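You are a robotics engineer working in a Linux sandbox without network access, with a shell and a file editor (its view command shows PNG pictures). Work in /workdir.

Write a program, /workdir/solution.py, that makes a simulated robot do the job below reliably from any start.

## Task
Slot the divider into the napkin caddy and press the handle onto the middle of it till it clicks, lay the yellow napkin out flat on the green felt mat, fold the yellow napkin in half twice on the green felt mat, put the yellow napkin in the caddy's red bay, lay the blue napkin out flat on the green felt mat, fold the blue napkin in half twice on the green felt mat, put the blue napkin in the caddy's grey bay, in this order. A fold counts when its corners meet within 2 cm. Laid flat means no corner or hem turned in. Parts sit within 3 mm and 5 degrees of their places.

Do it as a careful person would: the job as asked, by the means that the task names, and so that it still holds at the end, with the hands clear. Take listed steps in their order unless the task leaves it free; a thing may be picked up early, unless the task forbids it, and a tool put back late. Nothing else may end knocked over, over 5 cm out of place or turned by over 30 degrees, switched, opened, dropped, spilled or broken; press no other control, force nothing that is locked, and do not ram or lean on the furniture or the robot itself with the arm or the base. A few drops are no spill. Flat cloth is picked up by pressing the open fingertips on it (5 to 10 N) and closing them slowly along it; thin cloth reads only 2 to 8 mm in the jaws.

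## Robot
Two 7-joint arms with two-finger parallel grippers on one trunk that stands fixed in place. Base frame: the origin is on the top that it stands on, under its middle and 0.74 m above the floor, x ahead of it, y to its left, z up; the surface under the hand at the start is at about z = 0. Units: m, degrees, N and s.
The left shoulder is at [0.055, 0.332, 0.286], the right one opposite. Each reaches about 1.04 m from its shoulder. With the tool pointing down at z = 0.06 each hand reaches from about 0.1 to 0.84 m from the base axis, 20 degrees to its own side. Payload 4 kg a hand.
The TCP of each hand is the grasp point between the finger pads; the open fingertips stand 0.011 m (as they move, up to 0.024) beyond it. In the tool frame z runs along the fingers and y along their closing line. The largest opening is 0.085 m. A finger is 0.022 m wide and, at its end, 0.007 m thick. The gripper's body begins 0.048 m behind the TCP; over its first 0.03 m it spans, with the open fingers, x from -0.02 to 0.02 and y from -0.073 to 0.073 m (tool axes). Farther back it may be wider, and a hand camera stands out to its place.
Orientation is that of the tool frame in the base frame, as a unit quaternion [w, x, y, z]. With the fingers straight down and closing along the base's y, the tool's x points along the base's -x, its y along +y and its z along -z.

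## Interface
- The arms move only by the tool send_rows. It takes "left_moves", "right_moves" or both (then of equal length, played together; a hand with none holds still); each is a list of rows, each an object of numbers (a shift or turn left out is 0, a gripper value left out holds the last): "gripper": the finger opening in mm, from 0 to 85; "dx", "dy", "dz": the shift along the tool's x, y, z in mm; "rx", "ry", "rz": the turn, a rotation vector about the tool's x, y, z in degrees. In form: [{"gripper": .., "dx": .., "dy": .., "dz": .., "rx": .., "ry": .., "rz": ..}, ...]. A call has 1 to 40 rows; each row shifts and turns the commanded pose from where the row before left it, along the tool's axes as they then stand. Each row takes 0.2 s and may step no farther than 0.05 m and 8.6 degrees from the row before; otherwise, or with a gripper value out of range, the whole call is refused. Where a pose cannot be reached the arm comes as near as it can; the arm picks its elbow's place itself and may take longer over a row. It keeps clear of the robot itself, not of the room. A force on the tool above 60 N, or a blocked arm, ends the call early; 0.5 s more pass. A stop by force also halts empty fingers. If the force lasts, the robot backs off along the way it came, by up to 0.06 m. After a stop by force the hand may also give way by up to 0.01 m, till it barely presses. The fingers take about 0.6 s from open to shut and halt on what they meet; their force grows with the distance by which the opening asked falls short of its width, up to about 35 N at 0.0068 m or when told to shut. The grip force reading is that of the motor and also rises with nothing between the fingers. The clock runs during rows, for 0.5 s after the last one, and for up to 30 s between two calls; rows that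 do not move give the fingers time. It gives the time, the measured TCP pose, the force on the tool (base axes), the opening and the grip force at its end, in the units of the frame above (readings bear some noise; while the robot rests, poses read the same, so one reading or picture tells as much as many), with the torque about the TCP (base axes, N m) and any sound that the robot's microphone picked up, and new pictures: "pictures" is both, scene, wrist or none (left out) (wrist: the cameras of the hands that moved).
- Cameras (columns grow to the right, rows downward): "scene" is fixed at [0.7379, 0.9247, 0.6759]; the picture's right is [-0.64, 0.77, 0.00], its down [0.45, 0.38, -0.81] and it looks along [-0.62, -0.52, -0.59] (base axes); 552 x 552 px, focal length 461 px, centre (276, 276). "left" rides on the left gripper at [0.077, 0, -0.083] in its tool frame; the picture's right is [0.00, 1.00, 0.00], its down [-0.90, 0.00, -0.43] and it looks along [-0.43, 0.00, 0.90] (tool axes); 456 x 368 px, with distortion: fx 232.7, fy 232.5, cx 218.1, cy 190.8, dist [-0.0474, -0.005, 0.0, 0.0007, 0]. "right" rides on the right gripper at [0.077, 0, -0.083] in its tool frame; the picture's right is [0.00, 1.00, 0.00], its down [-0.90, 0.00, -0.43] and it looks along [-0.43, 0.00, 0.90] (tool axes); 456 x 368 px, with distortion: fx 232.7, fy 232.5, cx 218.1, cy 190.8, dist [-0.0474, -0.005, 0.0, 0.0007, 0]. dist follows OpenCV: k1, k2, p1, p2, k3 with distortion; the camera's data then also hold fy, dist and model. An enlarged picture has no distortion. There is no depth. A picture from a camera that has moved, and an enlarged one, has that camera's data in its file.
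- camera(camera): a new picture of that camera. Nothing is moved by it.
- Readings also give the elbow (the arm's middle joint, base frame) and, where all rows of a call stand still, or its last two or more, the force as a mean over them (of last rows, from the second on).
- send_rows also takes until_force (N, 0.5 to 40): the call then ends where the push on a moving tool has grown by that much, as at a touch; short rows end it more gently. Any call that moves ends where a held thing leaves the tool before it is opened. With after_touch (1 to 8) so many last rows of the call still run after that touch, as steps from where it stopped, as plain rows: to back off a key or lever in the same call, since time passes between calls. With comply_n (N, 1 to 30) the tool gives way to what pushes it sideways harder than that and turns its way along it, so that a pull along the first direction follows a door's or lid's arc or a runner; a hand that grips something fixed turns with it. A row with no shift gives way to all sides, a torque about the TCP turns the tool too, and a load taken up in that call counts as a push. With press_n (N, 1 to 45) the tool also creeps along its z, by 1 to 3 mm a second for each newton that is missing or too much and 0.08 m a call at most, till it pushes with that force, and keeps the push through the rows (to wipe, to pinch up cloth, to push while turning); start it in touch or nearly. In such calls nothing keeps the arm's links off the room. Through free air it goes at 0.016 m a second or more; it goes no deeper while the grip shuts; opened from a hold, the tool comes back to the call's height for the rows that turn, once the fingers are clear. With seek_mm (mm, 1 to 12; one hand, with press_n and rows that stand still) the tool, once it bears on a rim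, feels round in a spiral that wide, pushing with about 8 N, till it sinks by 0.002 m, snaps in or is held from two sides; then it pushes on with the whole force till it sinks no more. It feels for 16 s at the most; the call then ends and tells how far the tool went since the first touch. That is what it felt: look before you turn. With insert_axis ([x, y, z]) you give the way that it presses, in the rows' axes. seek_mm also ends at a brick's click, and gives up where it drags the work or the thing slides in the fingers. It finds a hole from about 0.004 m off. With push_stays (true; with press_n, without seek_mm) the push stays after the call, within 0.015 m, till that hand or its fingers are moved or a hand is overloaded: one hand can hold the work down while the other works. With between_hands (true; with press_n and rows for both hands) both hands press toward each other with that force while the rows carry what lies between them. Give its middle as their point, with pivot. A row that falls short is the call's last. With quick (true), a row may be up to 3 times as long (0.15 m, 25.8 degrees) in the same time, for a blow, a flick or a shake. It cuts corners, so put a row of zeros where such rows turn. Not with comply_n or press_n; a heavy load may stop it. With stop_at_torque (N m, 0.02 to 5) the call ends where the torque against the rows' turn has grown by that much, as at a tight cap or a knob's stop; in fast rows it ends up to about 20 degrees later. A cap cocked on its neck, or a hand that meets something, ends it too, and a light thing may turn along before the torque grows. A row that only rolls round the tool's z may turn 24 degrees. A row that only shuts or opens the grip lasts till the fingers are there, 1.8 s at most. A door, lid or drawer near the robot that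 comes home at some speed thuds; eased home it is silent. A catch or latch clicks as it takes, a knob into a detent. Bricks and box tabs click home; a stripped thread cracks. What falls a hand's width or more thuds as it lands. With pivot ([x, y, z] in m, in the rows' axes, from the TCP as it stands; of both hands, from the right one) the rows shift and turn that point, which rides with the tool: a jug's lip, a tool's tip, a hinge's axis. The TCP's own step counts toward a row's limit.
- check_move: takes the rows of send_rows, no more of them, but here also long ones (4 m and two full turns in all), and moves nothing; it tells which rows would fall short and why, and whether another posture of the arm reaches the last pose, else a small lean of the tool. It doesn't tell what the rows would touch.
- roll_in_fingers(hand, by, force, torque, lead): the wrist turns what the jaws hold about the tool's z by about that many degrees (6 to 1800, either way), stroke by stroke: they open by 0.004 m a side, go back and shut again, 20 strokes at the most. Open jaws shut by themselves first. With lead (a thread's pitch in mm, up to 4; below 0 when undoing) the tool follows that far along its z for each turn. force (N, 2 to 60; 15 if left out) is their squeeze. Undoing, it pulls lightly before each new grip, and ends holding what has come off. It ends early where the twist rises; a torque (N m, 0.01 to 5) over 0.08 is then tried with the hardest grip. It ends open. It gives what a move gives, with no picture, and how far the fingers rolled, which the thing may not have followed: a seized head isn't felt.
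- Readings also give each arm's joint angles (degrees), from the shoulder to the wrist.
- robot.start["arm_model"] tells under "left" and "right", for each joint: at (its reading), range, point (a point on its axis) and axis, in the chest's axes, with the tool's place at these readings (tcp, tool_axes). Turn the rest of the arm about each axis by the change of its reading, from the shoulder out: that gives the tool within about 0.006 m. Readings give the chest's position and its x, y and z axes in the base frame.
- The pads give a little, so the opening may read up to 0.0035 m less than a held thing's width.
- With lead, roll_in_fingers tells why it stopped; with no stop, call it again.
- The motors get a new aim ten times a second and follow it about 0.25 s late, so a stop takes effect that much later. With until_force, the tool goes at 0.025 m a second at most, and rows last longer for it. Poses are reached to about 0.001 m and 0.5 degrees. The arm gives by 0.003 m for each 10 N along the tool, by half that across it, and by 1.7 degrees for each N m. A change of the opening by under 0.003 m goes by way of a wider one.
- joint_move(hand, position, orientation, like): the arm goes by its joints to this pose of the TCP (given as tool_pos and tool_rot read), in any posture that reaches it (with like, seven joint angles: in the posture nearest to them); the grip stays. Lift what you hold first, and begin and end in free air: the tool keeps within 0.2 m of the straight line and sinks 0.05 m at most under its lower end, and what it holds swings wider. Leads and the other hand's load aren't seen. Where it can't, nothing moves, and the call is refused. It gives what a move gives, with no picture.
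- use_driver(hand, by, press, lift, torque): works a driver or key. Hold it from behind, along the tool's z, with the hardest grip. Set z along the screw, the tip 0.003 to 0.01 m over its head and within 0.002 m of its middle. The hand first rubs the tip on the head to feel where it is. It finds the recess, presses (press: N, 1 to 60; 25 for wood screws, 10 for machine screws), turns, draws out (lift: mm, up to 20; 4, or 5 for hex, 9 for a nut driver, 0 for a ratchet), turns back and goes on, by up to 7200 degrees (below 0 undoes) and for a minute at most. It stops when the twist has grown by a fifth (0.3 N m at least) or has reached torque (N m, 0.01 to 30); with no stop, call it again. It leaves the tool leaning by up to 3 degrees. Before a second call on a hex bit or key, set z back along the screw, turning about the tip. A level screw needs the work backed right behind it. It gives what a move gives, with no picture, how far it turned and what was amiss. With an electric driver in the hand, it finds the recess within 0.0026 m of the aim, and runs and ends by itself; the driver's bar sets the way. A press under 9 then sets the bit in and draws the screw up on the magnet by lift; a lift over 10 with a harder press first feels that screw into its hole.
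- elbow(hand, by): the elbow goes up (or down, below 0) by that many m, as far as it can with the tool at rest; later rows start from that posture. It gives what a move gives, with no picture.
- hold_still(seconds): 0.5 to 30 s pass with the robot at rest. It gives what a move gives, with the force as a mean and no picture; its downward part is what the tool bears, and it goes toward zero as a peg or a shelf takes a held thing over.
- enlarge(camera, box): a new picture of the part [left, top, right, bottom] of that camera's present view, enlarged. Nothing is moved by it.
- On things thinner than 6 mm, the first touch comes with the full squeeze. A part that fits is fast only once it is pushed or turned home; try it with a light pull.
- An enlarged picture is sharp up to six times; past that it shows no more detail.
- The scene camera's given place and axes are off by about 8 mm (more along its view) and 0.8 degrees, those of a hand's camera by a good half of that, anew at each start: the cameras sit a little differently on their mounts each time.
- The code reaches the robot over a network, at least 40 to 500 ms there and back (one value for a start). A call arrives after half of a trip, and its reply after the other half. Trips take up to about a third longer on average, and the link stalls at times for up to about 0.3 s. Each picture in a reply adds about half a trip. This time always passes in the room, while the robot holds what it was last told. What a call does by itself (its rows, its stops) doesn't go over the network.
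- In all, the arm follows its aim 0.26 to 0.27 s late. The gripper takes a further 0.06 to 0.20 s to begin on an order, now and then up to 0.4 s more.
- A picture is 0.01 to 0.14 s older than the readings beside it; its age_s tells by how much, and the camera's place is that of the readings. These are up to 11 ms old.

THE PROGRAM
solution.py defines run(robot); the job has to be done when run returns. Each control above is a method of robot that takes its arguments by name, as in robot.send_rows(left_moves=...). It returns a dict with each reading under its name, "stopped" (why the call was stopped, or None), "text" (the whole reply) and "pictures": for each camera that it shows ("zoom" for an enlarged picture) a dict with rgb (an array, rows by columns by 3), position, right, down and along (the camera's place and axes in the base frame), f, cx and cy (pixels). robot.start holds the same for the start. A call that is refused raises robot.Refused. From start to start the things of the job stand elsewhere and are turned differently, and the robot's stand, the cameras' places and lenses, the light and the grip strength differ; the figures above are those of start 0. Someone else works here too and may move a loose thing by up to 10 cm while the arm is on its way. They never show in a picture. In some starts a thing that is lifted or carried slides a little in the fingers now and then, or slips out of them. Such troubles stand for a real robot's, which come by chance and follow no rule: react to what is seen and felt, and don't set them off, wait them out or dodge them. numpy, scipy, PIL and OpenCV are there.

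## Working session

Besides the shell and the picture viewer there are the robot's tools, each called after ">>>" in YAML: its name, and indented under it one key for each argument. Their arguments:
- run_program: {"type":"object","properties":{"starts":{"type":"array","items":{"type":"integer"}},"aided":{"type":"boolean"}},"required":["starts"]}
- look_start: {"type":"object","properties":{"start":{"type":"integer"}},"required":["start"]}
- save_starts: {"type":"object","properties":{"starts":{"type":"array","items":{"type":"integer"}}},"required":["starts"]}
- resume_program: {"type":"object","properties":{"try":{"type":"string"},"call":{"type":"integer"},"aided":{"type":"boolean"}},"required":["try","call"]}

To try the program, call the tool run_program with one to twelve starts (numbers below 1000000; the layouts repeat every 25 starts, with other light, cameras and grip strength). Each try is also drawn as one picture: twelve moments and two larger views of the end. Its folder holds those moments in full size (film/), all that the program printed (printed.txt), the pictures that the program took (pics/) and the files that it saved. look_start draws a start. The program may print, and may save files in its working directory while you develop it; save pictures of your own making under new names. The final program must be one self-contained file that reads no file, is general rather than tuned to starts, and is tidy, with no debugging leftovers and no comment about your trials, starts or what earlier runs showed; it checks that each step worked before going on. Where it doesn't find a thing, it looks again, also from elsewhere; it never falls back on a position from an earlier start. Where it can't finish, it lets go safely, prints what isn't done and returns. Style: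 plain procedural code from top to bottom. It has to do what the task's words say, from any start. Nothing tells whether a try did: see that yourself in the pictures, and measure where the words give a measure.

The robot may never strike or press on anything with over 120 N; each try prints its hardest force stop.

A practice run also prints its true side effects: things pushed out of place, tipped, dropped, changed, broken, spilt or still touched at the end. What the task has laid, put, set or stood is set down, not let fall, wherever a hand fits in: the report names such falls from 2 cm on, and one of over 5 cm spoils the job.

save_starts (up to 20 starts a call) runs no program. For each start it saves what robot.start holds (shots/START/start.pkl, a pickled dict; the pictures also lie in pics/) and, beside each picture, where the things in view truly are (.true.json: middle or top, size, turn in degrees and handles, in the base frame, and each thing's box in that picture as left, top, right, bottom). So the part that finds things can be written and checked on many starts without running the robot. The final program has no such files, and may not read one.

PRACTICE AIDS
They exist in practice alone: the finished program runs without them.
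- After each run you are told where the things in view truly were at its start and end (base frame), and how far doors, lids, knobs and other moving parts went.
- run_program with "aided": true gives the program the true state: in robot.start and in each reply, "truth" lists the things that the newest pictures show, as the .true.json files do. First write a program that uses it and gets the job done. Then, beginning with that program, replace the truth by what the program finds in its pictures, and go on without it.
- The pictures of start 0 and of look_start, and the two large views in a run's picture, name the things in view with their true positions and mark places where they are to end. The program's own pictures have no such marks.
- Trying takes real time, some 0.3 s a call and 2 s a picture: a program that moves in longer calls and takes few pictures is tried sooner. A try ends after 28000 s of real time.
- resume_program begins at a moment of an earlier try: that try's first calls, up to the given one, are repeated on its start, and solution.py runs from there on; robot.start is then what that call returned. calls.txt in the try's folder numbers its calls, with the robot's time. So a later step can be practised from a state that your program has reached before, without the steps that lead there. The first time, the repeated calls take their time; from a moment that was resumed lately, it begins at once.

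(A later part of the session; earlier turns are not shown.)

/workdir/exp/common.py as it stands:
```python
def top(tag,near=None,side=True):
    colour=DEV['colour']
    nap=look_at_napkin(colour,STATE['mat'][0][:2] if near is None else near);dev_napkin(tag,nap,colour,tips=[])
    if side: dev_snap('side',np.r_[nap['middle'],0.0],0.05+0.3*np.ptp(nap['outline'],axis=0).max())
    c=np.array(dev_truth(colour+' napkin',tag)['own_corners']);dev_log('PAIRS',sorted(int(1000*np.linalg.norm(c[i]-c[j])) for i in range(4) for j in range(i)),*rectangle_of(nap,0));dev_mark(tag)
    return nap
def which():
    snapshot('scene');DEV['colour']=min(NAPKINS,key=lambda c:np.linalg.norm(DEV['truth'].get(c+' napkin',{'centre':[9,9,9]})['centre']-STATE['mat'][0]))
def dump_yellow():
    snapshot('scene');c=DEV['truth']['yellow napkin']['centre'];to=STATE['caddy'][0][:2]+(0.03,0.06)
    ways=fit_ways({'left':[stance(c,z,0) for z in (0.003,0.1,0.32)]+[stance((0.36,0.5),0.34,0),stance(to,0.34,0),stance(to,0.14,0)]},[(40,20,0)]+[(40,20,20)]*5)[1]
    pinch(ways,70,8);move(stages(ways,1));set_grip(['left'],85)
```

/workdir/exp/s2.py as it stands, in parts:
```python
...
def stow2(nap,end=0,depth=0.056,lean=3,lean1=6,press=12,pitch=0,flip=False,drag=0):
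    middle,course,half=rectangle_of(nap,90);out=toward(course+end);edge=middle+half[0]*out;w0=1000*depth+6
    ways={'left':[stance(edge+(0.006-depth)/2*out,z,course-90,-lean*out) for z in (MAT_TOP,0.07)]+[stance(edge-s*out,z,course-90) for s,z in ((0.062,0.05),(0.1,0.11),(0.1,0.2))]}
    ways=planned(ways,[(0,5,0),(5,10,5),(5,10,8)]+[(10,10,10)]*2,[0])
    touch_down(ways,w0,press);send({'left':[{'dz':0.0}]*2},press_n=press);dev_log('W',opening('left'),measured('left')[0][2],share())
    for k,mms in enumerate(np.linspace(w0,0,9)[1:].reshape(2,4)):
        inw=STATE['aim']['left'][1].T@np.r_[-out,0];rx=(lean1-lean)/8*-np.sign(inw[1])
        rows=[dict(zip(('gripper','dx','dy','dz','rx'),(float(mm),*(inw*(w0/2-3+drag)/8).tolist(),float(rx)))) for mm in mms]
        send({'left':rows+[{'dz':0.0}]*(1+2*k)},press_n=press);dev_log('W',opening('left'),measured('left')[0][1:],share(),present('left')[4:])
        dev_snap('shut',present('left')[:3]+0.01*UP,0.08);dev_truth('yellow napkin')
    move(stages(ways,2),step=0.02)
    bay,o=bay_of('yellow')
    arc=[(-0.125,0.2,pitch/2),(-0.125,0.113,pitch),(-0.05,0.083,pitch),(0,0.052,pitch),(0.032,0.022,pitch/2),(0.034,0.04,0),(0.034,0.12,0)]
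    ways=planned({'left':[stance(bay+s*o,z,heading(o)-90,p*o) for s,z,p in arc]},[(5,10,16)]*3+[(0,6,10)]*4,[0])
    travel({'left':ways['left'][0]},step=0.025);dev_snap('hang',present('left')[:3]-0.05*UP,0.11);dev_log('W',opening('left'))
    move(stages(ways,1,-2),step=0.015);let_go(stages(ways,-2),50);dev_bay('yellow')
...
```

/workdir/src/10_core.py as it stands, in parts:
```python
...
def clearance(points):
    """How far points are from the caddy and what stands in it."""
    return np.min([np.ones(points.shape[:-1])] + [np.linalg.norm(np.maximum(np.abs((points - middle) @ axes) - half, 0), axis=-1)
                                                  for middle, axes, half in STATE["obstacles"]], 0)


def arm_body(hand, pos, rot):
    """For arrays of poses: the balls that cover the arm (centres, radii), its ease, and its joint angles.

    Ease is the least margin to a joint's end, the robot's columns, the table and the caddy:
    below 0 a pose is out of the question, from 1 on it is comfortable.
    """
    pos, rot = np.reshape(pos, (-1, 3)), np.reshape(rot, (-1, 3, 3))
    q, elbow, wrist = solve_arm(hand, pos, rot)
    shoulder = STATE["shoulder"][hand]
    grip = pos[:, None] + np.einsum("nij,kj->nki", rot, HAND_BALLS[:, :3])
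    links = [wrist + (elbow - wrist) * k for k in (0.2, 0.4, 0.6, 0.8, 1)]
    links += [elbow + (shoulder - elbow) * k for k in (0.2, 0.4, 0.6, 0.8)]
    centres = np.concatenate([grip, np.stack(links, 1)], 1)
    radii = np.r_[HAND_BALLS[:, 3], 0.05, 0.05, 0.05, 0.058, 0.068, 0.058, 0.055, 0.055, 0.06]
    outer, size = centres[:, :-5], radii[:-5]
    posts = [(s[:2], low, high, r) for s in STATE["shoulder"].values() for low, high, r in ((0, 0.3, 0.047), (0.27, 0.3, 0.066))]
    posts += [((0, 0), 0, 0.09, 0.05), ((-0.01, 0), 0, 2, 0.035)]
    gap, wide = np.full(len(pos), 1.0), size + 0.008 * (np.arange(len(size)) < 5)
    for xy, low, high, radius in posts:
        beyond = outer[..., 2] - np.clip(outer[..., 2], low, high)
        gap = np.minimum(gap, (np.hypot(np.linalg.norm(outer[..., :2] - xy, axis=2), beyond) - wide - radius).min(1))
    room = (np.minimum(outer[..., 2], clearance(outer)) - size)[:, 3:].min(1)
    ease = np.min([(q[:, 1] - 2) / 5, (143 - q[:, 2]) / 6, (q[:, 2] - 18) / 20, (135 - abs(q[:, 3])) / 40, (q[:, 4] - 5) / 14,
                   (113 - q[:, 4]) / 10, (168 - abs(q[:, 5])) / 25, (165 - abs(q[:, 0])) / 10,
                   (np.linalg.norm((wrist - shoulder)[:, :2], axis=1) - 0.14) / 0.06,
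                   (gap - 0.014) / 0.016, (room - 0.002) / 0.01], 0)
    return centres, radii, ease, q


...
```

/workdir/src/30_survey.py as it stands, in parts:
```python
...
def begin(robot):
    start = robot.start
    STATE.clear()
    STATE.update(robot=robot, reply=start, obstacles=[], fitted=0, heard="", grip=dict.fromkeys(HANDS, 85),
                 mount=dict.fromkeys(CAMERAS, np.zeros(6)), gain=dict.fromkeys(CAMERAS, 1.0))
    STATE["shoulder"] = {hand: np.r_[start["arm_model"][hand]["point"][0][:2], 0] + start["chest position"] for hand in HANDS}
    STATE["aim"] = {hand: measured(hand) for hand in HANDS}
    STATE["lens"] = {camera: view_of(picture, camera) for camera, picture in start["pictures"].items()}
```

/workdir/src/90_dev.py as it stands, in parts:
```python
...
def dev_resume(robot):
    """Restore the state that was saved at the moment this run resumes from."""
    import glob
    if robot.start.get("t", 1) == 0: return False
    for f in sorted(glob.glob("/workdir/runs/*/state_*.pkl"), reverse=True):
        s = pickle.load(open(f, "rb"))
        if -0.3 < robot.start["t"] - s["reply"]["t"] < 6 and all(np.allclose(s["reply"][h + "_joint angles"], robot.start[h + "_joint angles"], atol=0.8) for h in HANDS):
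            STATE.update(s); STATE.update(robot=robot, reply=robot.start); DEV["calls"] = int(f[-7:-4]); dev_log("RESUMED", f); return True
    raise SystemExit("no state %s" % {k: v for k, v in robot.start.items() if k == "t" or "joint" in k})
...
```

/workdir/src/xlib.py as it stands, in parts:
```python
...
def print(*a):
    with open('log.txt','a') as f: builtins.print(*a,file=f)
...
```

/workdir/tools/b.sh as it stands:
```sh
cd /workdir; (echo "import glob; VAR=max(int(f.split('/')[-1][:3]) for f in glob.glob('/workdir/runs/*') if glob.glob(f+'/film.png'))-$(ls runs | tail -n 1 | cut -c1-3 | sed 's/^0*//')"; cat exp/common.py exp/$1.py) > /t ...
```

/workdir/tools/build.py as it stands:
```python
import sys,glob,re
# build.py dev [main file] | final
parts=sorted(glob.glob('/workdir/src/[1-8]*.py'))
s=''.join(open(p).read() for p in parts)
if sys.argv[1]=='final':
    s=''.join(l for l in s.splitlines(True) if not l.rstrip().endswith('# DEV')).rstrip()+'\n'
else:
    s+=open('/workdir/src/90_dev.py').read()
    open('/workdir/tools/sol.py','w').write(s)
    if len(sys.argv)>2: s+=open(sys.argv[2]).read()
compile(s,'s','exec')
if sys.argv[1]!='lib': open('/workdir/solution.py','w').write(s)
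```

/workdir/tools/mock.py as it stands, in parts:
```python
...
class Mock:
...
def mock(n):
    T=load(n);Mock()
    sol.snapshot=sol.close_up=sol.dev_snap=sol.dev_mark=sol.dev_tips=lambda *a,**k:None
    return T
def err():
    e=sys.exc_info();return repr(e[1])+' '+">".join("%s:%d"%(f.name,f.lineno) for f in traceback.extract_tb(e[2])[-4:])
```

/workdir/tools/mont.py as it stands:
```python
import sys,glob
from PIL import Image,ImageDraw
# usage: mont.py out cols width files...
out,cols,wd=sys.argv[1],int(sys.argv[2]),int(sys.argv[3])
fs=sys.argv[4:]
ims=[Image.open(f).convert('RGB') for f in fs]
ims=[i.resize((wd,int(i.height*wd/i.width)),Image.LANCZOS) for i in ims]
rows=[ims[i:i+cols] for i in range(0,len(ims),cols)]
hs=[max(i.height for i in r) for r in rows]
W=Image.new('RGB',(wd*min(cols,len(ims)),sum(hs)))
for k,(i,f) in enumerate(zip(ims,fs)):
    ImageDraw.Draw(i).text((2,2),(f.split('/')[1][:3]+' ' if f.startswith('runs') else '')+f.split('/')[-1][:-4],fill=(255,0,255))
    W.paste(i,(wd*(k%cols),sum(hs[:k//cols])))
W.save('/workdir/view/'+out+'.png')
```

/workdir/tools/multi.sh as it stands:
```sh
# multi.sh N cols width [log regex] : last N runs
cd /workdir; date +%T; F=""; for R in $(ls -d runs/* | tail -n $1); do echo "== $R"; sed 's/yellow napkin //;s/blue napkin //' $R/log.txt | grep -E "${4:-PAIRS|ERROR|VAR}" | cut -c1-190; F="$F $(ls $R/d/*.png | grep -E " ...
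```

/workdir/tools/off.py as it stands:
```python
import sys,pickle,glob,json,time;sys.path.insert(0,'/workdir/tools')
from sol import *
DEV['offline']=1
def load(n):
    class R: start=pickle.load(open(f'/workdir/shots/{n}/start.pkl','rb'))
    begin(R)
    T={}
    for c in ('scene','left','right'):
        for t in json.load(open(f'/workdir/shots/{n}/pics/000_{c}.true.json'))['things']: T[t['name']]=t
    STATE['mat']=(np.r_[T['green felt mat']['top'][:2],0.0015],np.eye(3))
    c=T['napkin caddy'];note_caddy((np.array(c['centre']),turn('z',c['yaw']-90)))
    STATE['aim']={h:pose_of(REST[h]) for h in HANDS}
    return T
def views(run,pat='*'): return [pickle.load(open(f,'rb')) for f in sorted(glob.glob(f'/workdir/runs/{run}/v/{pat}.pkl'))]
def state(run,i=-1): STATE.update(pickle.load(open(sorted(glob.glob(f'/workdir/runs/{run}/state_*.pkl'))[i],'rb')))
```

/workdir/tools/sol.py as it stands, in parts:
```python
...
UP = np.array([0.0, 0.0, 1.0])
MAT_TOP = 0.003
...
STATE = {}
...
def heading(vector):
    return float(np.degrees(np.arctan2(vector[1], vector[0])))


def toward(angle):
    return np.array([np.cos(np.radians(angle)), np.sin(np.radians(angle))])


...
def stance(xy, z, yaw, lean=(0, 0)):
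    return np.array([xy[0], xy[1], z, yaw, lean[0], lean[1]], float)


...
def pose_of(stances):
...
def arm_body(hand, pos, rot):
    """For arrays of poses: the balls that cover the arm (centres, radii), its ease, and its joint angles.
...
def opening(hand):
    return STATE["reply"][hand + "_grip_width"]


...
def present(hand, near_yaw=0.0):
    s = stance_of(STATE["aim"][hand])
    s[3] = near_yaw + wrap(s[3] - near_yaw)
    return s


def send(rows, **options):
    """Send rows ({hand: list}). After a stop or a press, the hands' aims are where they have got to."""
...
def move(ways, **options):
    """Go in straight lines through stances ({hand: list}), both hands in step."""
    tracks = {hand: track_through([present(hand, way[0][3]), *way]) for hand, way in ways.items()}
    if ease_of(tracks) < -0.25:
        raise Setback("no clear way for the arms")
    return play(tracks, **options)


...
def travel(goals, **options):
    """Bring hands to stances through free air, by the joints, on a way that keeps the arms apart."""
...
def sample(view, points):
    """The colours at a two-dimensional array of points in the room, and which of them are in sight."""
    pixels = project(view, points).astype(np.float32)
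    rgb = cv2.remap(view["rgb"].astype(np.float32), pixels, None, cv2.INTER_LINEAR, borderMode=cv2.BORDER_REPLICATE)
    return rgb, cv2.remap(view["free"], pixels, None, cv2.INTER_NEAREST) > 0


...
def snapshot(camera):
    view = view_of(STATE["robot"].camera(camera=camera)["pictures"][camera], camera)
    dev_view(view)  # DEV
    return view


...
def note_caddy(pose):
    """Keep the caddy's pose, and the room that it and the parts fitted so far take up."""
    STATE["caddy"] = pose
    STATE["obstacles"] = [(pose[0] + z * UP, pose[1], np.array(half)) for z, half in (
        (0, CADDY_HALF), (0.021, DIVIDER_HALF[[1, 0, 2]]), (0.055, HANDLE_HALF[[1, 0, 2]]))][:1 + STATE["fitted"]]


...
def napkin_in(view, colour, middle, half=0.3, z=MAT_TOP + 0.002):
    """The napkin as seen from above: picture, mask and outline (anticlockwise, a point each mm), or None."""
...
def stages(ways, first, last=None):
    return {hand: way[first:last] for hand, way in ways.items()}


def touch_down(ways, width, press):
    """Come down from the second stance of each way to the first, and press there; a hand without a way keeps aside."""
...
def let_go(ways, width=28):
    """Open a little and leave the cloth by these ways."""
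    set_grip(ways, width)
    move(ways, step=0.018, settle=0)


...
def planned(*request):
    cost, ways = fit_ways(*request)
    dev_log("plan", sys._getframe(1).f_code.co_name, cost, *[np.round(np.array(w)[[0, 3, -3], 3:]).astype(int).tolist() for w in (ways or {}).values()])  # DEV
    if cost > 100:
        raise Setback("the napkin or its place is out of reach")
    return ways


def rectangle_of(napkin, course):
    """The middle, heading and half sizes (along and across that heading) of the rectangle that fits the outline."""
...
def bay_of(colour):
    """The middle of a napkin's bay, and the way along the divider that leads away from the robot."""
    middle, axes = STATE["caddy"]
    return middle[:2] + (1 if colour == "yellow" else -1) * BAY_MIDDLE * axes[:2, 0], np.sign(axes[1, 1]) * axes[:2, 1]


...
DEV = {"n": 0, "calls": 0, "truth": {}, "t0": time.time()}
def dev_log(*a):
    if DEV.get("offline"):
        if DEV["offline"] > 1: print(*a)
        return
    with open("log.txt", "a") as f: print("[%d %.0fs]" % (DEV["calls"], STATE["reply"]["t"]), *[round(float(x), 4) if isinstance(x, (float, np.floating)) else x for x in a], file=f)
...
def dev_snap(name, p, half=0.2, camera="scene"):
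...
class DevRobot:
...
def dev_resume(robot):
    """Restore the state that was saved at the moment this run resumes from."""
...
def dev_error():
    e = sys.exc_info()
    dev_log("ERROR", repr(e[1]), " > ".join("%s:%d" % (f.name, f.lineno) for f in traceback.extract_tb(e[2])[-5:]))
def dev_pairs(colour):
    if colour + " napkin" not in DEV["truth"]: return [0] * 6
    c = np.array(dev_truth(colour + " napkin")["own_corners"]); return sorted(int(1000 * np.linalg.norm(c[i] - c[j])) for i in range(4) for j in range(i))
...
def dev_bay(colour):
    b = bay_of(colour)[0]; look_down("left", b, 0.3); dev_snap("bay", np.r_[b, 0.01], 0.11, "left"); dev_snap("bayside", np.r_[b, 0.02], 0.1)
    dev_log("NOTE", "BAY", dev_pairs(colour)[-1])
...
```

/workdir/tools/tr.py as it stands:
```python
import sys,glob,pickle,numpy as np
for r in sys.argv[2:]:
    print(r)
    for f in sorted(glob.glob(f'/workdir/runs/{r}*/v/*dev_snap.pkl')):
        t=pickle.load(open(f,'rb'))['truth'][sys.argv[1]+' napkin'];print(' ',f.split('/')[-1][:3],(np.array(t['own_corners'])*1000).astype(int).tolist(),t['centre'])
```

View /workdir/view/a.png

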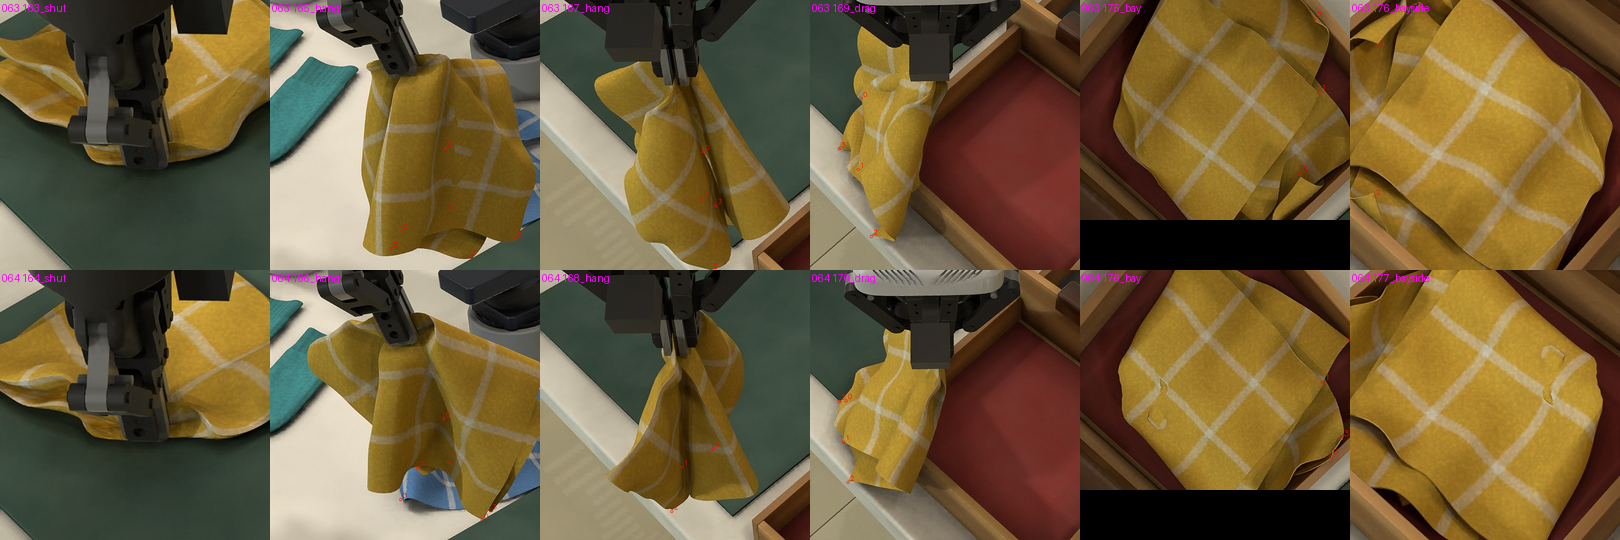

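```bash
cd /workdir && for r in runs/05[6-9]* runs/060* runs/061*; do echo == $r; grep -E "VAR|TRUTH|\] W " $r/log.txt | sed 's/yellow napkin //;s/0\.//g' | cut -c1-135 | tail -n 7; ls $r/d | tr '\n' ' '; done; python3 tools/mont.py a 5 300 runs/060*/d/*.png runs/061*/d/*.png
```

```text
== runs/056_start408
[145 338s] TRUTH  [[261, 229, 004], [268, 504, 006], [265, 509, 007], [261, 237, 008]] 51 017 [327, 368, 005]
[156 360s] TRUTH  [[261, 229, 004], [268, 239, 009], [268, 233, 023], [261, 236, 007]] 26 028 [327, 294, 008]
[164 378s] TRUTH hang [[298, 566, 076], [302, 543, 111], [41, 509, 024], [436, 57, 016]] 14 235 [367, 548, 129]
[174 391s] TRUTH  [[277, 586, 042], [287, 609, 014], [382, 551, 004], [421, 551, 02]] 31 059 [362, 628, 027]
145_fold1.png 150_shut.png 156_fold2.png 161_shut.png 164_hang.png 168_in.png 173_bay.png 174_bayside.png == runs/057_start408
[159 363s] TRUTH  [[261, 229, 004], [268, 239, 009], [268, 233, 023], [261, 236, 007]] 26 028 [327, 294, 008]
[168 382s] TRUTH hang [[293, 574, 075], [29, 536, 115], [289, 528, 098], [279, 562, 087]] 09 229 [345, 549, 154]
[178 395s] TRUTH  [[274, 589, 018], [286, 611, 017], [291, 6, 034], [274, 592, 021]] 26 034 [344, 656, 012]
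159_fold2.png 165_shut.png 168_hang.png 172_in.png 177_bay.png 178_bayside.png == runs/058_start408
[159 363s] TRUTH  [[261, 229, 004], [268, 239, 009], [268, 233, 023], [261, 236, 007]] 26 028 [327, 294, 008]
[167 384s] TRUTH hang [[409, 448, 004], [407, 561, 224], [393, 566, 225], [403, 458, 004]] 15 232 [351, 523, 103]
[177 396s] TRUTH  [[416, 482, 004], [399, 728, 009], [39, 727, 011], [402, 49, 004]] 36 052 [349, 601, 023]
159_fold2.png 164_shut.png 167_hang.png 171_in.png 176_bay.png 177_bayside.png == runs/059_start408
[159 363s] TRUTH  [[261, 229, 004], [268, 239, 009], [268, 233, 023], [261, 236, 007]] 26 028 [327, 294, 008]
[167 382s] TRUTH hang [[376, 559, 076], [388, 534, 109], [383, 533, 086], [378, 556, 083]] 07 227 [338, 549, 16]
[177 395s] TRUTH  [[383, 59, 015], [392, 614, 011], [395, 6, 021], [385, 595, 013]] 24 035 [336, 668, 012]
159_fold2.png 164_shut.png 167_hang.png 171_in.png 176_bay.png 177_bayside.png == runs/060_start408
[161 368s] W 0632 0223 (26, np.float64(2.7), np.float64(11.3))
[162 370s] W 0318 [3343 0277] (19, np.float64(9.9), np.float64(12.1)) [-1.78   -3.7551]
[163 370s] TRUTH  [[261, 229, 004], [267, 245, 007], [267, 232, 022], [261, 236, 007]] 25 034 [328, 294, 008]
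[164 372s] W 0035 [3172 0287] (-7, np.float64(2.2), np.float64(12.1)) [-2.4109 -6.1476]
[165 372s] TRUTH  [[255, 224, 004], [259, 244, 007], [258, 226, 021], [254, 23, 007]] 21 036 [324, 28, 009]
[168 380s] W 0028
[175 392s] TRUTH  [[276, 593, 007], [284, 625, 011], [283, 615, 023], [278, 595, 009]] 27 037 [343, 666, 011]
163_shut.png 165_shut.png 168_hang.png 174_bay.png 175_bayside.png == runs/061_start408
[161 368s] W 0632 0223 (-29, np.float64(-1.2), np.float64(11.0))
[162 370s] W 0326 [2613 0278] (-22, np.float64(-8.0), np.float64(9.6)) [-1.2721  4.5003]
[163 370s] TRUTH  [[269, 23, 006], [268, 241, 034], [269, 24, 041], [268, 236, 013]] 24 041 [328, 294, 01]
[164 372s] W 0067 [2777 0285] (3, np.float64(-4.5), np.float64(18)) [-1.7906  7.6117]
[165 372s] TRUTH  [[278, 251, 004], [268, 271, 052], [268, 271, 051], [277, 254, 025]] 21 053 [328, 307, 013]
[168 379s] W 0048
[175 391s] TRUTH  [[28, 743, 025], [28, 761, 026], [281, 762, 027], [279, 744, 023]] 26 033 [343, 696, 012]
163_shut.png 165_shut.png 168_hang.png 174_bay.png 175_bayside.png 
```

View /workdir/view/a.png

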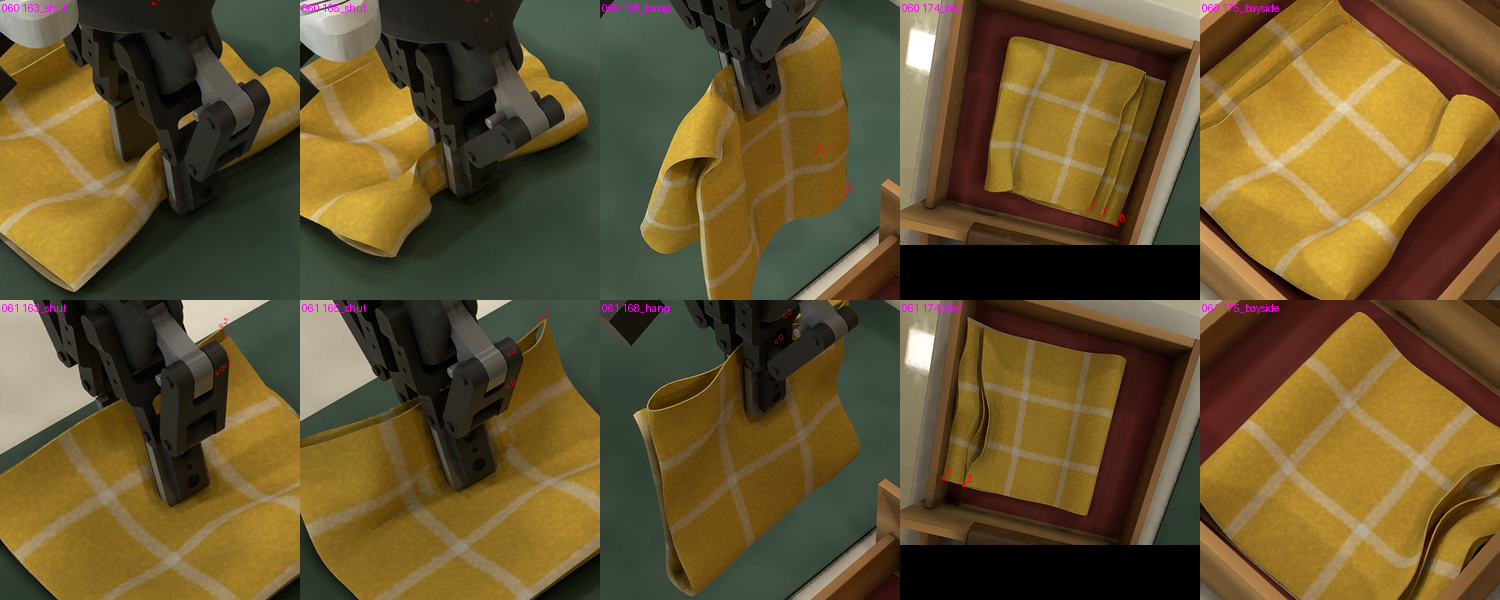

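```bash
cd /workdir && python3 tools/tr.py yellow 062 058 | cut -c1-170; sed -n '4,10p' runs/062*/calls.log | cut -c1-150; sed -n '3,10p' runs/061*/calls.log | cut -c1-150; python3 tools/mont.py a 3 520 runs/062*/d/*shut.png runs/058*/d/*shut.png runs/061*/d/165*.png
```

```text
062
  165 [[273, 256, 4], [268, 263, 23], [272, 263, 23], [269, 265, 5]] [0.327, 0.322, 0.009]
  167 [[305, 226, 55], [279, 310, 231], [279, 312, 224], [279, 299, 195]] [0.33, 0.325, 0.136]
  172 [[288, 564, 10], [283, 707, 49], [287, 707, 38], [282, 692, 21]] [0.343, 0.641, 0.025]
  175 [[288, 567, 8], [278, 735, 13], [280, 721, 8], [280, 694, 13]] [0.343, 0.644, 0.02]
  180 [[260, 575, 41], [278, 736, 12], [280, 722, 8], [281, 702, 15]] [0.341, 0.652, 0.018]
  181 [[260, 575, 41], [278, 736, 12], [280, 722, 8], [281, 702, 15]] [0.341, 0.652, 0.018]
058
  164 [[289, 248, 16], [276, 256, 33], [276, 258, 30], [290, 252, 15]] [0.325, 0.311, 0.01]
  167 [[409, 448, 4], [407, 561, 224], [393, 566, 225], [403, 458, 4]] [0.351, 0.523, 0.103]
  171 [[416, 482, 4], [402, 714, 45], [390, 706, 45], [402, 489, 4]] [0.35, 0.601, 0.027]
  176 [[416, 482, 4], [399, 728, 9], [390, 727, 11], [402, 490, 4]] [0.349, 0.601, 0.023]
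  177 [[416, 482, 4], [399, 728, 9], [390, 727, 11], [402, 490, 4]] [0.349, 0.601, 0.023]
162 370.0 stow>take_edge>touch_down [3] {'press_n': 12} L 324.3,250.5,22.5 w63.2 F0.2,-2.1,11.1 j33/-8  
163 371.0 advance>stow>take_edge [2] {'press_n': 12} L 324.3,250.6,22.5 w63.2 F-0.3,-1.5,11.9 j33/-8  
164 374.2 advance>stow>take_edge [13] {'press_n': 12} L 325.9,276.4,30.3 w7.8 F-0.3,-4.9,11.3 j31/-3  
166 378.0 advance>stow>move [15]  L 332.8,329.7,223.2 w2.5 F-0.2,-0.1,0.2 j9/-25  
168 382.1 advance>stow>travel [16]  L 344.5,552.5,224.1 w2.5 F0.7,-0.3,-1.0 j13/-14  
171 387.6 advance>stow>move [22]  L 341.0,693.6,46.6 w2.5 F-0.1,-1.1,1.3 j40/-8  
173 389.4 stow>let_go>set_grip [2]  L 340.9,693.6,46.2 w49.9 F0.3,-0.1,0.6 j40/-8  
160 367.0 stow2>touch_down [3] {'press_n': 12} L 323.7,251.4,22.3 w63.2 F-1.9,-1.8,10.8 j33/-7  
161 368.0 stow2 [2] {'press_n': 12} L 323.7,251.5,22.3 w63.2 F-2.2,-1.2,11.0 j33/-7  
162 369.6 stow2 [5] {'press_n': 12} L 325.7,261.3,27.8 w32.6 F-0.2,-8.0,9.6 j32/-5  
164 371.8 stow2 [7] {'press_n': 12} L 326.0,277.7,28.5 w6.7 F-0.4,-4.5,10.8 j32/-1  
166 375.6 stow2>move [15]  L 330.5,329.7,223.4 w4.8 F0.1,-0.6,-0.1 j8/-23  
167 379.0 stow2>travel [14]  L 344.0,551.7,223.1 w4.8 F0.3,0.5,0.6 j13/-11  
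169 384.4 stow2>move [23]  L 340.1,708.2,45.9 w4.8 F-0.7,0.3,0.6 j41/-7  
170 386.0 stow2>let_go>set_grip [2]  L 340.1,708.3,46.0 w50.6 F-1.0,-0.9,-0.1 j41/-7  
```

View /workdir/view/a.png

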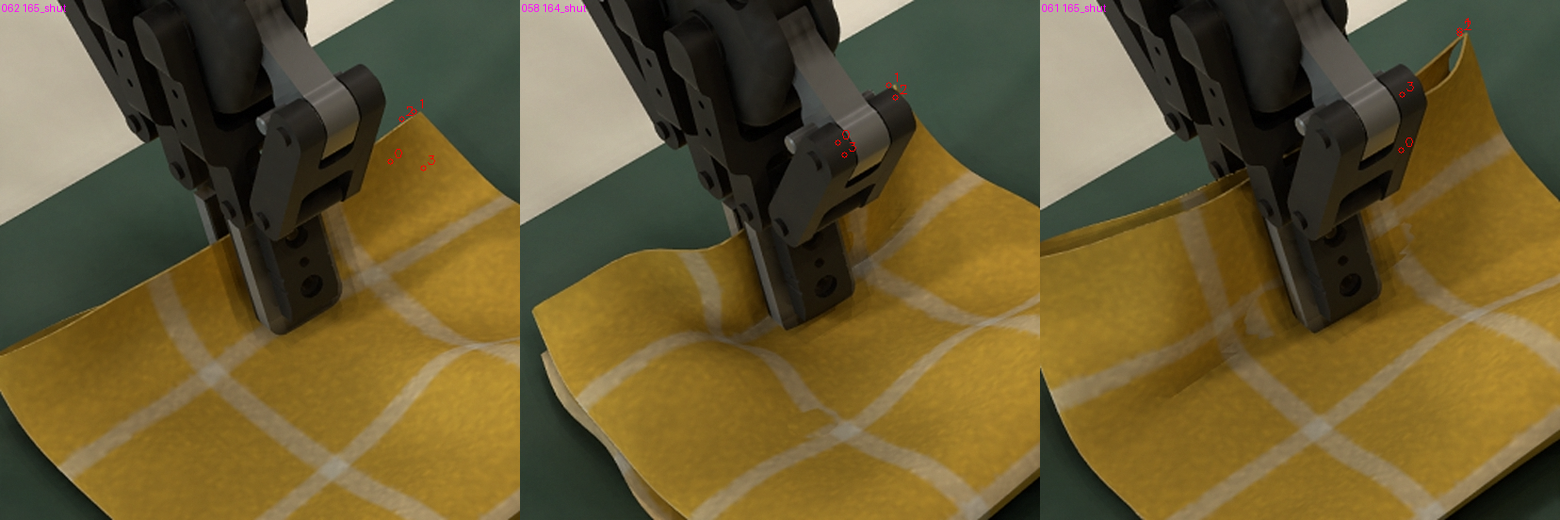

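```bash
cd /workdir && cat > /tmp/e.py <<'E'
import sys;sys.path.insert(0,'/workdir/tools')
from off import *
import glob,pickle
ims=[]
for r in sorted(glob.glob('/workdir/runs/050*')):
    out=[]
    fs=sorted(glob.glob(r+'/v/*left_look_down.pkl'))
    for f in fs[-3:]:
        v=pickle.load(open(f,'rb'));m=v['mat']
        xs=np.arange(0.18,0.28,0.0005);res=[]
        for y in (-0.12,0.1):
            g=m[0]+np.stack(np.broadcast_arrays(xs[None],y+np.linspace(-0.01,0.01,9)[:,None],-0.0015),-1)@m[1].T
            rgb,seen=sample(v,g);p=rgb.mean(0).sum(1);d=p[:-6]-p[6:];i=d.argmax()
            res.append('%.0f'%(1000*xs[i+3]) if seen[:,i].all() and d.max()>30 else '-')
        out.append('/'.join(res)+'(%.2f)'%v['pos'][0])
    print(r[-3:],m[0][:2].round(3),round(heading(m[1][:,0]),1),*out)
    ims.append(v['rgb'])
cv2.imwrite('/workdir/view/a.png',np.hstack(ims[:2]+[cv2.resize(cv2.imread('/workdir/start0/pics/000_scene.png')[:,:,::-1],(368,368))])[:,:,::-1])
E
python3 /tmp/e.py
```

```text
400 [0.251 0.377] -0.1 223/221(0.47) 191/186(0.29) 189/184(0.49)
401 [0.251 0.377] 0.1 223/224(0.48) 222/222(0.33) 224/223(0.46)
403 [0.251 0.426] -0.0 224/223(0.51) 223/222(0.44) 279/278(0.46)
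404 [0.252 0.376] -0.1 222/222(0.33) 223/223(0.46) 223/223(0.46)
405 [0.201 0.427] -0.1 221/222(0.29) 223/223(0.43) 186/222(0.44)
408 [0.251 0.376] -0.1 224/224(0.47) -/222(0.33) 224/223(0.46)
411 [0.201 0.427] -0.1 224/224(0.49) 222/221(0.29) 222/221(0.29)
413 [0.251 0.377] -0.1 223/222(0.44) 223/222(0.50) 223/223(0.53)
416 [0.201 0.427] -0.0 223/223(0.45) 221/221(0.30) -/221(0.29)
419 [0.202 0.427] -0.1 223/223(0.45) 222/222(0.30) -/222(0.44)
421 [0.251 0.427] -0.0 223/235(0.47) 222/224(0.47) 222/222(0.32)
422 [0.202 0.426] 0.0 221/222(0.37) 223/223(0.49) 211/221(0.44)
```

View /workdir/view/a.png

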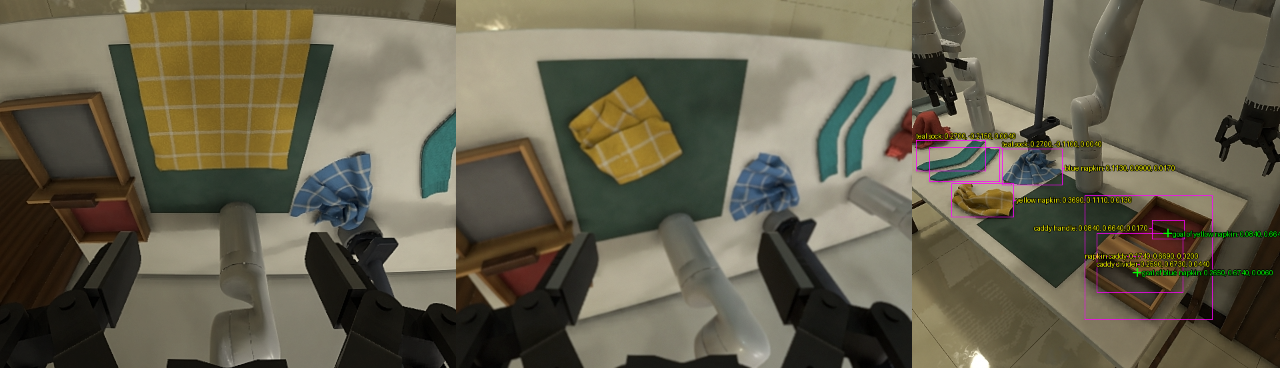

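```bash
cd /workdir && cat > exp/s4.py <<'E'
def push(nap,over=0.038):
    middle,course,half=rectangle_of(nap,90);out=toward(course-90);front=STATE['mat'][0][0]+0.223
    a=middle-(half[1]+0.014)*out;b=np.array([front+over-2*half[1],middle[1]])
    wanted=[stance(p,z,yaw,-20*toward(yaw)) for p,z,yaw in ((a,0.06,course-90),(a,MAT_TOP,course-90),(b,MAT_TOP,0),(b-(0.006,0),0.06,0))]
    ways=planned({'left':wanted},[(0,5,0)]*4);way=ways['left']
    touch_down({'left':way[1::-1]},70,5)
    move({'left':[present('left',way[1][3])+way[2]-way[1]]},step=0.007,press_n=5,settle=0)
    dev_snap('pushed',np.r_[b+(0.07,0),0.0],0.1);dev_pairs('yellow')
    move(stages(ways,3),step=0.02,settle=0)
    return np.array([front,middle[1]])
def clamp(edge,w=80):
    def by_lower(x,z,w):
        short=0.013*(w/85)**2;return stance(edge+(x-0.707*(w/2000+short),0),z+0.707*(w/2000-short),90,(-45,0))
    wanted=[by_lower(0.06,0.05,w),by_lower(0.06,-0.035,w),by_lower(0.008,-0.035,w),by_lower(0.006,0.004,w),by_lower(0.006,0.004,0)]
    wanted+=[stance(edge+(x,0),z,90,(p,0)) for x,z,p in ((-0.01,0.05,-35),(-0.06,0.1,-15),(-0.08,0.13,0),(-0.08,0.2,0))]
    ways=planned({'left':wanted},[(0,0,0)]*5+[(5,5,8)]*4);way=ways['left']
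    travel({'left':way[0]},grip=w,settle=0);move(stages(ways,1,3),step=0.015);dev_snap('under',np.r_[edge,0],0.1)
    move(stages(ways,3,4),step=0.01)
    r=STATE['aim']['left'][1];mm=np.linspace(w,0,9)
    rows=[dict(zip(('gripper','dx','dy','dz'),(float(b),*(1000*r.T@(by_lower(0,0,b)-by_lower(0,0,a))[:3]).tolist()))) for a,b in zip(mm,mm[1:])]
    send({'left':rows+[{'dz':0.0}]*3});dev_snap('shut',np.r_[edge,0],0.1);dev_pairs('yellow');dev_log('NOTE','W',opening('left'))
    move(stages(ways,5),step=0.015);dev_snap('hang',present('left')[:3]-0.05*UP,0.11);dev_log('NOTE','H',dev_pairs('yellow')[-1],opening('left'))
def lay(colour='yellow'):
    bay,o=bay_of(colour)
    arc=[(-0.125,0.2,0),(-0.125,0.13,0),(-0.05,0.1,10),(0.005,0.06,18),(0.043,0.018,18),(0.047,0.05,12),(0.047,0.12,0)]
    ways=planned({'left':[stance(bay+s*o,z,heading(o)+90,-p*o) for s,z,p in arc]},[(5,10,16)]*3+[(0,6,10)]*4)
    travel({'left':ways['left'][0]},step=0.025);move(stages(ways,1,-2),step=0.015);let_go(stages(ways,-2),26);dev_bay(colour)
def run(robot):
    robot=DevRobot(robot);dev_resume(robot);DEV['colour']='yellow'
    try: clamp(push(napkin_in(snapshot('left'),'yellow',(0.33,0.3))));lay()
    except Exception: dev_error()
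E
cat > /tmp/m2.py <<'E'
import sys;sys.path.insert(0,'/workdir/tools')
from mock import *
DEV['offline']=2
exec(open('/workdir/exp/s4.py').read(),sol.__dict__)
for n in (8,5):
    mock(n);STATE['fitted']=2;note_caddy(STATE['caddy']);sol.dev_bay=lambda c:0
    sol.rectangle_of=lambda a,b:(np.array([min(STATE['mat'][0][0]+0.1,0.33),STATE['mat'][0][1]-0.08]),90,np.array([0.07,0.068]))
    try: sol.clamp(sol.push(0));sol.lay()
    except Exception: print(err())
E
python3 /tmp/m2.py && bash tools/b.sh s4
```

```text
plan push 0.014355176865952883 [[0, -20, 0], [0, -20, 0], [0, -20, 0]]
plan clamp inf
Setback('the napkin or its place is out of reach') <module>:8>clamp:16>planned:1424
plan push 0.4838474435346494 [[0, -20, 0], [0, -20, 0], [0, -22, 0]]
plan clamp inf
Setback('the napkin or its place is out of reach') <module>:8>clamp:16>planned:1424
21:52:34
```

```bash
cd /workdir && cat > /tmp/m3.py <<'E'
import sys;sys.path.insert(0,'/workdir/tools')
from mock import *
DEV['offline']=2
mock(8);STATE['fitted']=2;note_caddy(STATE['caddy'])
for p in (45,40,35):
  for s in ([0.5,0.29,0.07],[0.5,0.29,-0.015],[0.445,0.29,-0.015],[0.479,0.29,0.004]):
    b=arm_body('left',*pose_of(np.r_[s,90,-p,0]));print(p,s,b[2].round(2),b[3].round(0),(b[0][0,:7,2]-b[1][:7]).round(3))
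print(STATE['reply']['arm_model']['left']['range'] if 'arm_model' in STATE['reply'] else '')
E
python3 /tmp/m3.py
```

```text
45 [0.5, 0.29, 0.07] [0.3] [[ -3.  69.  46.  -3. 110. -93.]] [0.061 0.061 0.089 0.07  0.129 0.119 0.121]
45 [0.5, 0.29, -0.015] [-1.74] [[ -3.  76.  45.  -2. 103. -93.]] [-0.024 -0.024  0.004 -0.015  0.044  0.034  0.036]
45 [0.445, 0.29, -0.015] [-1.74] [[ -4.  69.  64.  -3.  92. -93.]] [-0.024 -0.024  0.004 -0.015  0.044  0.034  0.036]
45 [0.479, 0.29, 0.004] [0.16] [[ -4.  71.  54.  -3. 100. -93.]] [-0.005 -0.005  0.023  0.004  0.063  0.053  0.055]
40 [0.5, 0.29, 0.07] [1.08] [[ -4.  64.  54.  -2. 102. -93.]] [0.063 0.065 0.091 0.077 0.131 0.127 0.127]
40 [0.5, 0.29, -0.015] [-0.99] [[ -4.  71.  54.  -2.  95. -93.]] [-0.022 -0.02   0.006 -0.008  0.046  0.042  0.042]
40 [0.445, 0.29, -0.015] [-0.99] [[ -4.  65.  71.  -2.  84. -93.]] [-0.022 -0.02   0.006 -0.008  0.046  0.042  0.042]
40 [0.479, 0.29, 0.004] [0.91] [[ -4.  67.  61.  -2.  92. -93.]] [-0.003 -0.001  0.025  0.011  0.065  0.061  0.061]
35 [0.5, 0.29, 0.07] [1.84] [[ -4.  59.  61.  -2.  95. -93.]] [0.064 0.069 0.092 0.084 0.132 0.134 0.133]
35 [0.5, 0.29, -0.015] [-0.27] [[ -4.  67.  62.  -2.  87. -93.]] [-0.021 -0.016  0.007 -0.001  0.047  0.049  0.048]
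35 [0.445, 0.29, -0.015] [-0.27] [[ -4.  61.  77.  -2.  77. -93.]] [-0.021 -0.016  0.007 -0.001  0.047  0.049  0.048]
35 [0.479, 0.29, 0.004] [1.63] [[ -4.  62.  68.  -2.  84. -93.]] [-0.002  0.003  0.026  0.018  0.066  0.068  0.067]
[[-175.0, 175.0], [-126.0, 126.0], [-175.0, 175.0], [2.0, 145.0], [-175.0, 175.0], [-117.0, 117.0], [-175.0, 175.0]]
```

```bash
cd /workdir && python3 - <<'E'
p='src/10_core.py';s=open(p).read()
s=s.replace('''    room = (np.minimum(outer[..., 2], clearance(outer)) - size)[:, 3:].min(1)
''','''    over_table = np.linalg.norm(np.maximum(outer[..., ::2] - (STATE["front"], 0), 0), axis=-1)
    room = (np.minimum(over_table, clearance(outer)) - size)[:, 3:].min(1)
''')
open(p,'w').write(s)
p='src/30_survey.py';s=open(p).read()
s=s.replace('obstacles=[], fitted=0,','obstacles=[], front=np.inf, fitted=0,')
open(p,'w').write(s)
p='src/90_dev.py';s=open(p).read()
s=s.replace('STATE.update(s); ','STATE.update(s); STATE.setdefault("front", s["mat"][0][0] + 0.223); ')
open(p,'w').write(s)
p='tools/mock.py';s=open(p).read()
s=s.replace("T=load(n);Mock()","T=load(n);Mock();STATE['front']=STATE['mat'][0][0]+0.223")
open(p,'w').write(s)
p='exp/s4.py';s=open(p).read()
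s=s.replace("stance(edge+(x-0.707*(w/2000+short),0),z+0.707*(w/2000-short),90,(-45,0))","stance(edge+(x-0.766*w/2000-0.643*short,0),z+0.643*w/2000-0.766*short,90,(-40,0))")
open(p,'w').write(s)
E
python3 tools/build.py lib; python3 /tmp/m2.py && bash tools/b.sh s4
```

```text
plan push 0.014355176865952883 [[0, -20, 0], [0, -20, 0], [0, -20, 0]]
plan clamp 0.04881355216874018 [[90, -40, 0], [90, -40, 0], [90, -15, 0]]
NOTE W 0.0025
Setback('the left hand fell short of its aim') <module>:8>clamp:22>move:269>play:251
plan push 0.4838474435346494 [[0, -20, 0], [0, -20, 0], [0, -22, 0]]
plan clamp 0.5298739750107275 [[90, -40, 0], [90, -40, 0], [90, -15, 0]]
NOTE W 0.0025
Setback('the left hand fell short of its aim') <module>:8>clamp:22>move:269>play:251
21:54:50
```

>>> resume_program:
  try: "056_start408"
  call: 156
  aided: true

```text
start 408: the program ran to its end; ended at 376 s after 9 calls; force stops 0; side effects: none; picture: runs/065_start408/film.png
truly, at the start (base frame, m): napkin caddy middle [0.253, 0.674, 0.02], turned 91.0 degrees; caddy divider middle [0.168, 0.672, 0.044], turned 91.0 degrees; caddy handle middle [0.343, 0.676, 0.017], turned 101.0 degrees; yellow napkin middle [0.348, 0.108, 0.014], its own corners [[0.34, 0.005, 0.001], [0.413, 0.085, 0.001], [0.273, 0.205, 0.011], [0.293, 0.067, 0.001]], 35% lying open; green felt mat top [0.25, 0.375, 0.003], turned 90.0 degrees; caddy's red bay top [0.344, 0.676, 0.006], turned 91.0 degrees; blue napkin middle [0.126, 0.089, 0.016], its own corners [[0.138, 0.056, 0.001], [0.039, 0.107, 0.007], [0.041, 0.185, 0.016], [0.238, 0.124, 0.001]], 38% lying open; caddy's grey bay top [0.162, 0.672, 0.006], turned 91.0 degrees; teal sock middle [0.27, -0.11, 0.004], its own corners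 (two of the hem, then the upper outer ends) [[0.413, -0.142, 0.005], [0.276, -0.044, 0.005], [0.119, -0.122, 0.006], [0.147, -0.172, 0.007]], the middle of its top edge [0.299, -0.114, 0.001], 100% lying open; teal sock middle [0.27, -0.215, 0.004], its own corners (two of the hem, then the upper outer ends) [[0.413, -0.247, 0.005], [0.276, -0.149, 0.005], [0.119, -0.227, 0.006], [0.147, -0.277, 0.007]], the middle of its top edge [0.299, -0.219, 0.001], 100% lying open
truly, at the end (base frame, m): napkin caddy middle [0.253, 0.674, 0.02], turned 91.0 degrees; caddy divider middle [0.253, 0.675, 0.041], turned 91.0 degrees; caddy handle middle [0.253, 0.675, 0.077], turned -89.0 degrees; yellow napkin middle [0.439, 0.29, 0.003], its own corners [[0.371, 0.227, 0.004], [0.379, 0.236, 0.008], [0.381, 0.225, 0.02], [0.373, 0.234, 0.008]], 25% lying open; green felt mat top [0.25, 0.375, 0.003], turned 90.0 degrees; caddy's red bay top [0.343, 0.676, 0.006], turned 91.0 degrees; blue napkin middle [0.126, 0.089, 0.016], its own corners [[0.138, 0.056, 0.001], [0.039, 0.107, 0.007], [0.041, 0.185, 0.016], [0.24, 0.128, 0.001]], 38% lying open; caddy's grey bay top [0.162, 0.672, 0.006], turned 91.0 degrees; teal sock middle [0.27, -0.11, 0.004], its own corners (two of the hem, then the upper outer ends) [[0.413, -0.142, 0.005], [0.276, -0.044, 0.005], [0.119, -0.122, 0.006], [0.147, -0.172, 0.007]], the middle of its top edge [0.299, -0.114, 0.001], 100% lying open; teal sock middle [0.27, -0.215, 0.004], its own corners (two of the hem, then the upper outer ends) [[0.413, -0.247, 0.005], [0.276, -0.149, 0.005], [0.119, -0.227, 0.006], [0.147, -0.277, 0.007]], the middle of its top edge [0.299, -0.219, 0.001], 100% lying open
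```

```bash
cd /workdir && bash tools/multi.sh 1 3 400 'NOTE|ERROR|VAR|TRUTH'
```

```text
21:55:55
== runs/065_start408
[164 374s] TRUTH  [[0.366, 0.229, 0.004], [0.372, 0.239, 0.008], [0.375, 0.227, 0.021], [0.368, 0.236, 0.008]] 0.25 0.032 [0.435, 0.29, 0.005]
[165 376s] ERROR Setback('stopped in row 5 (left hand): the held thing left the tool; the commanded pose is now the measured one') run:1773 > push:1752 > move:269 > play:247
```

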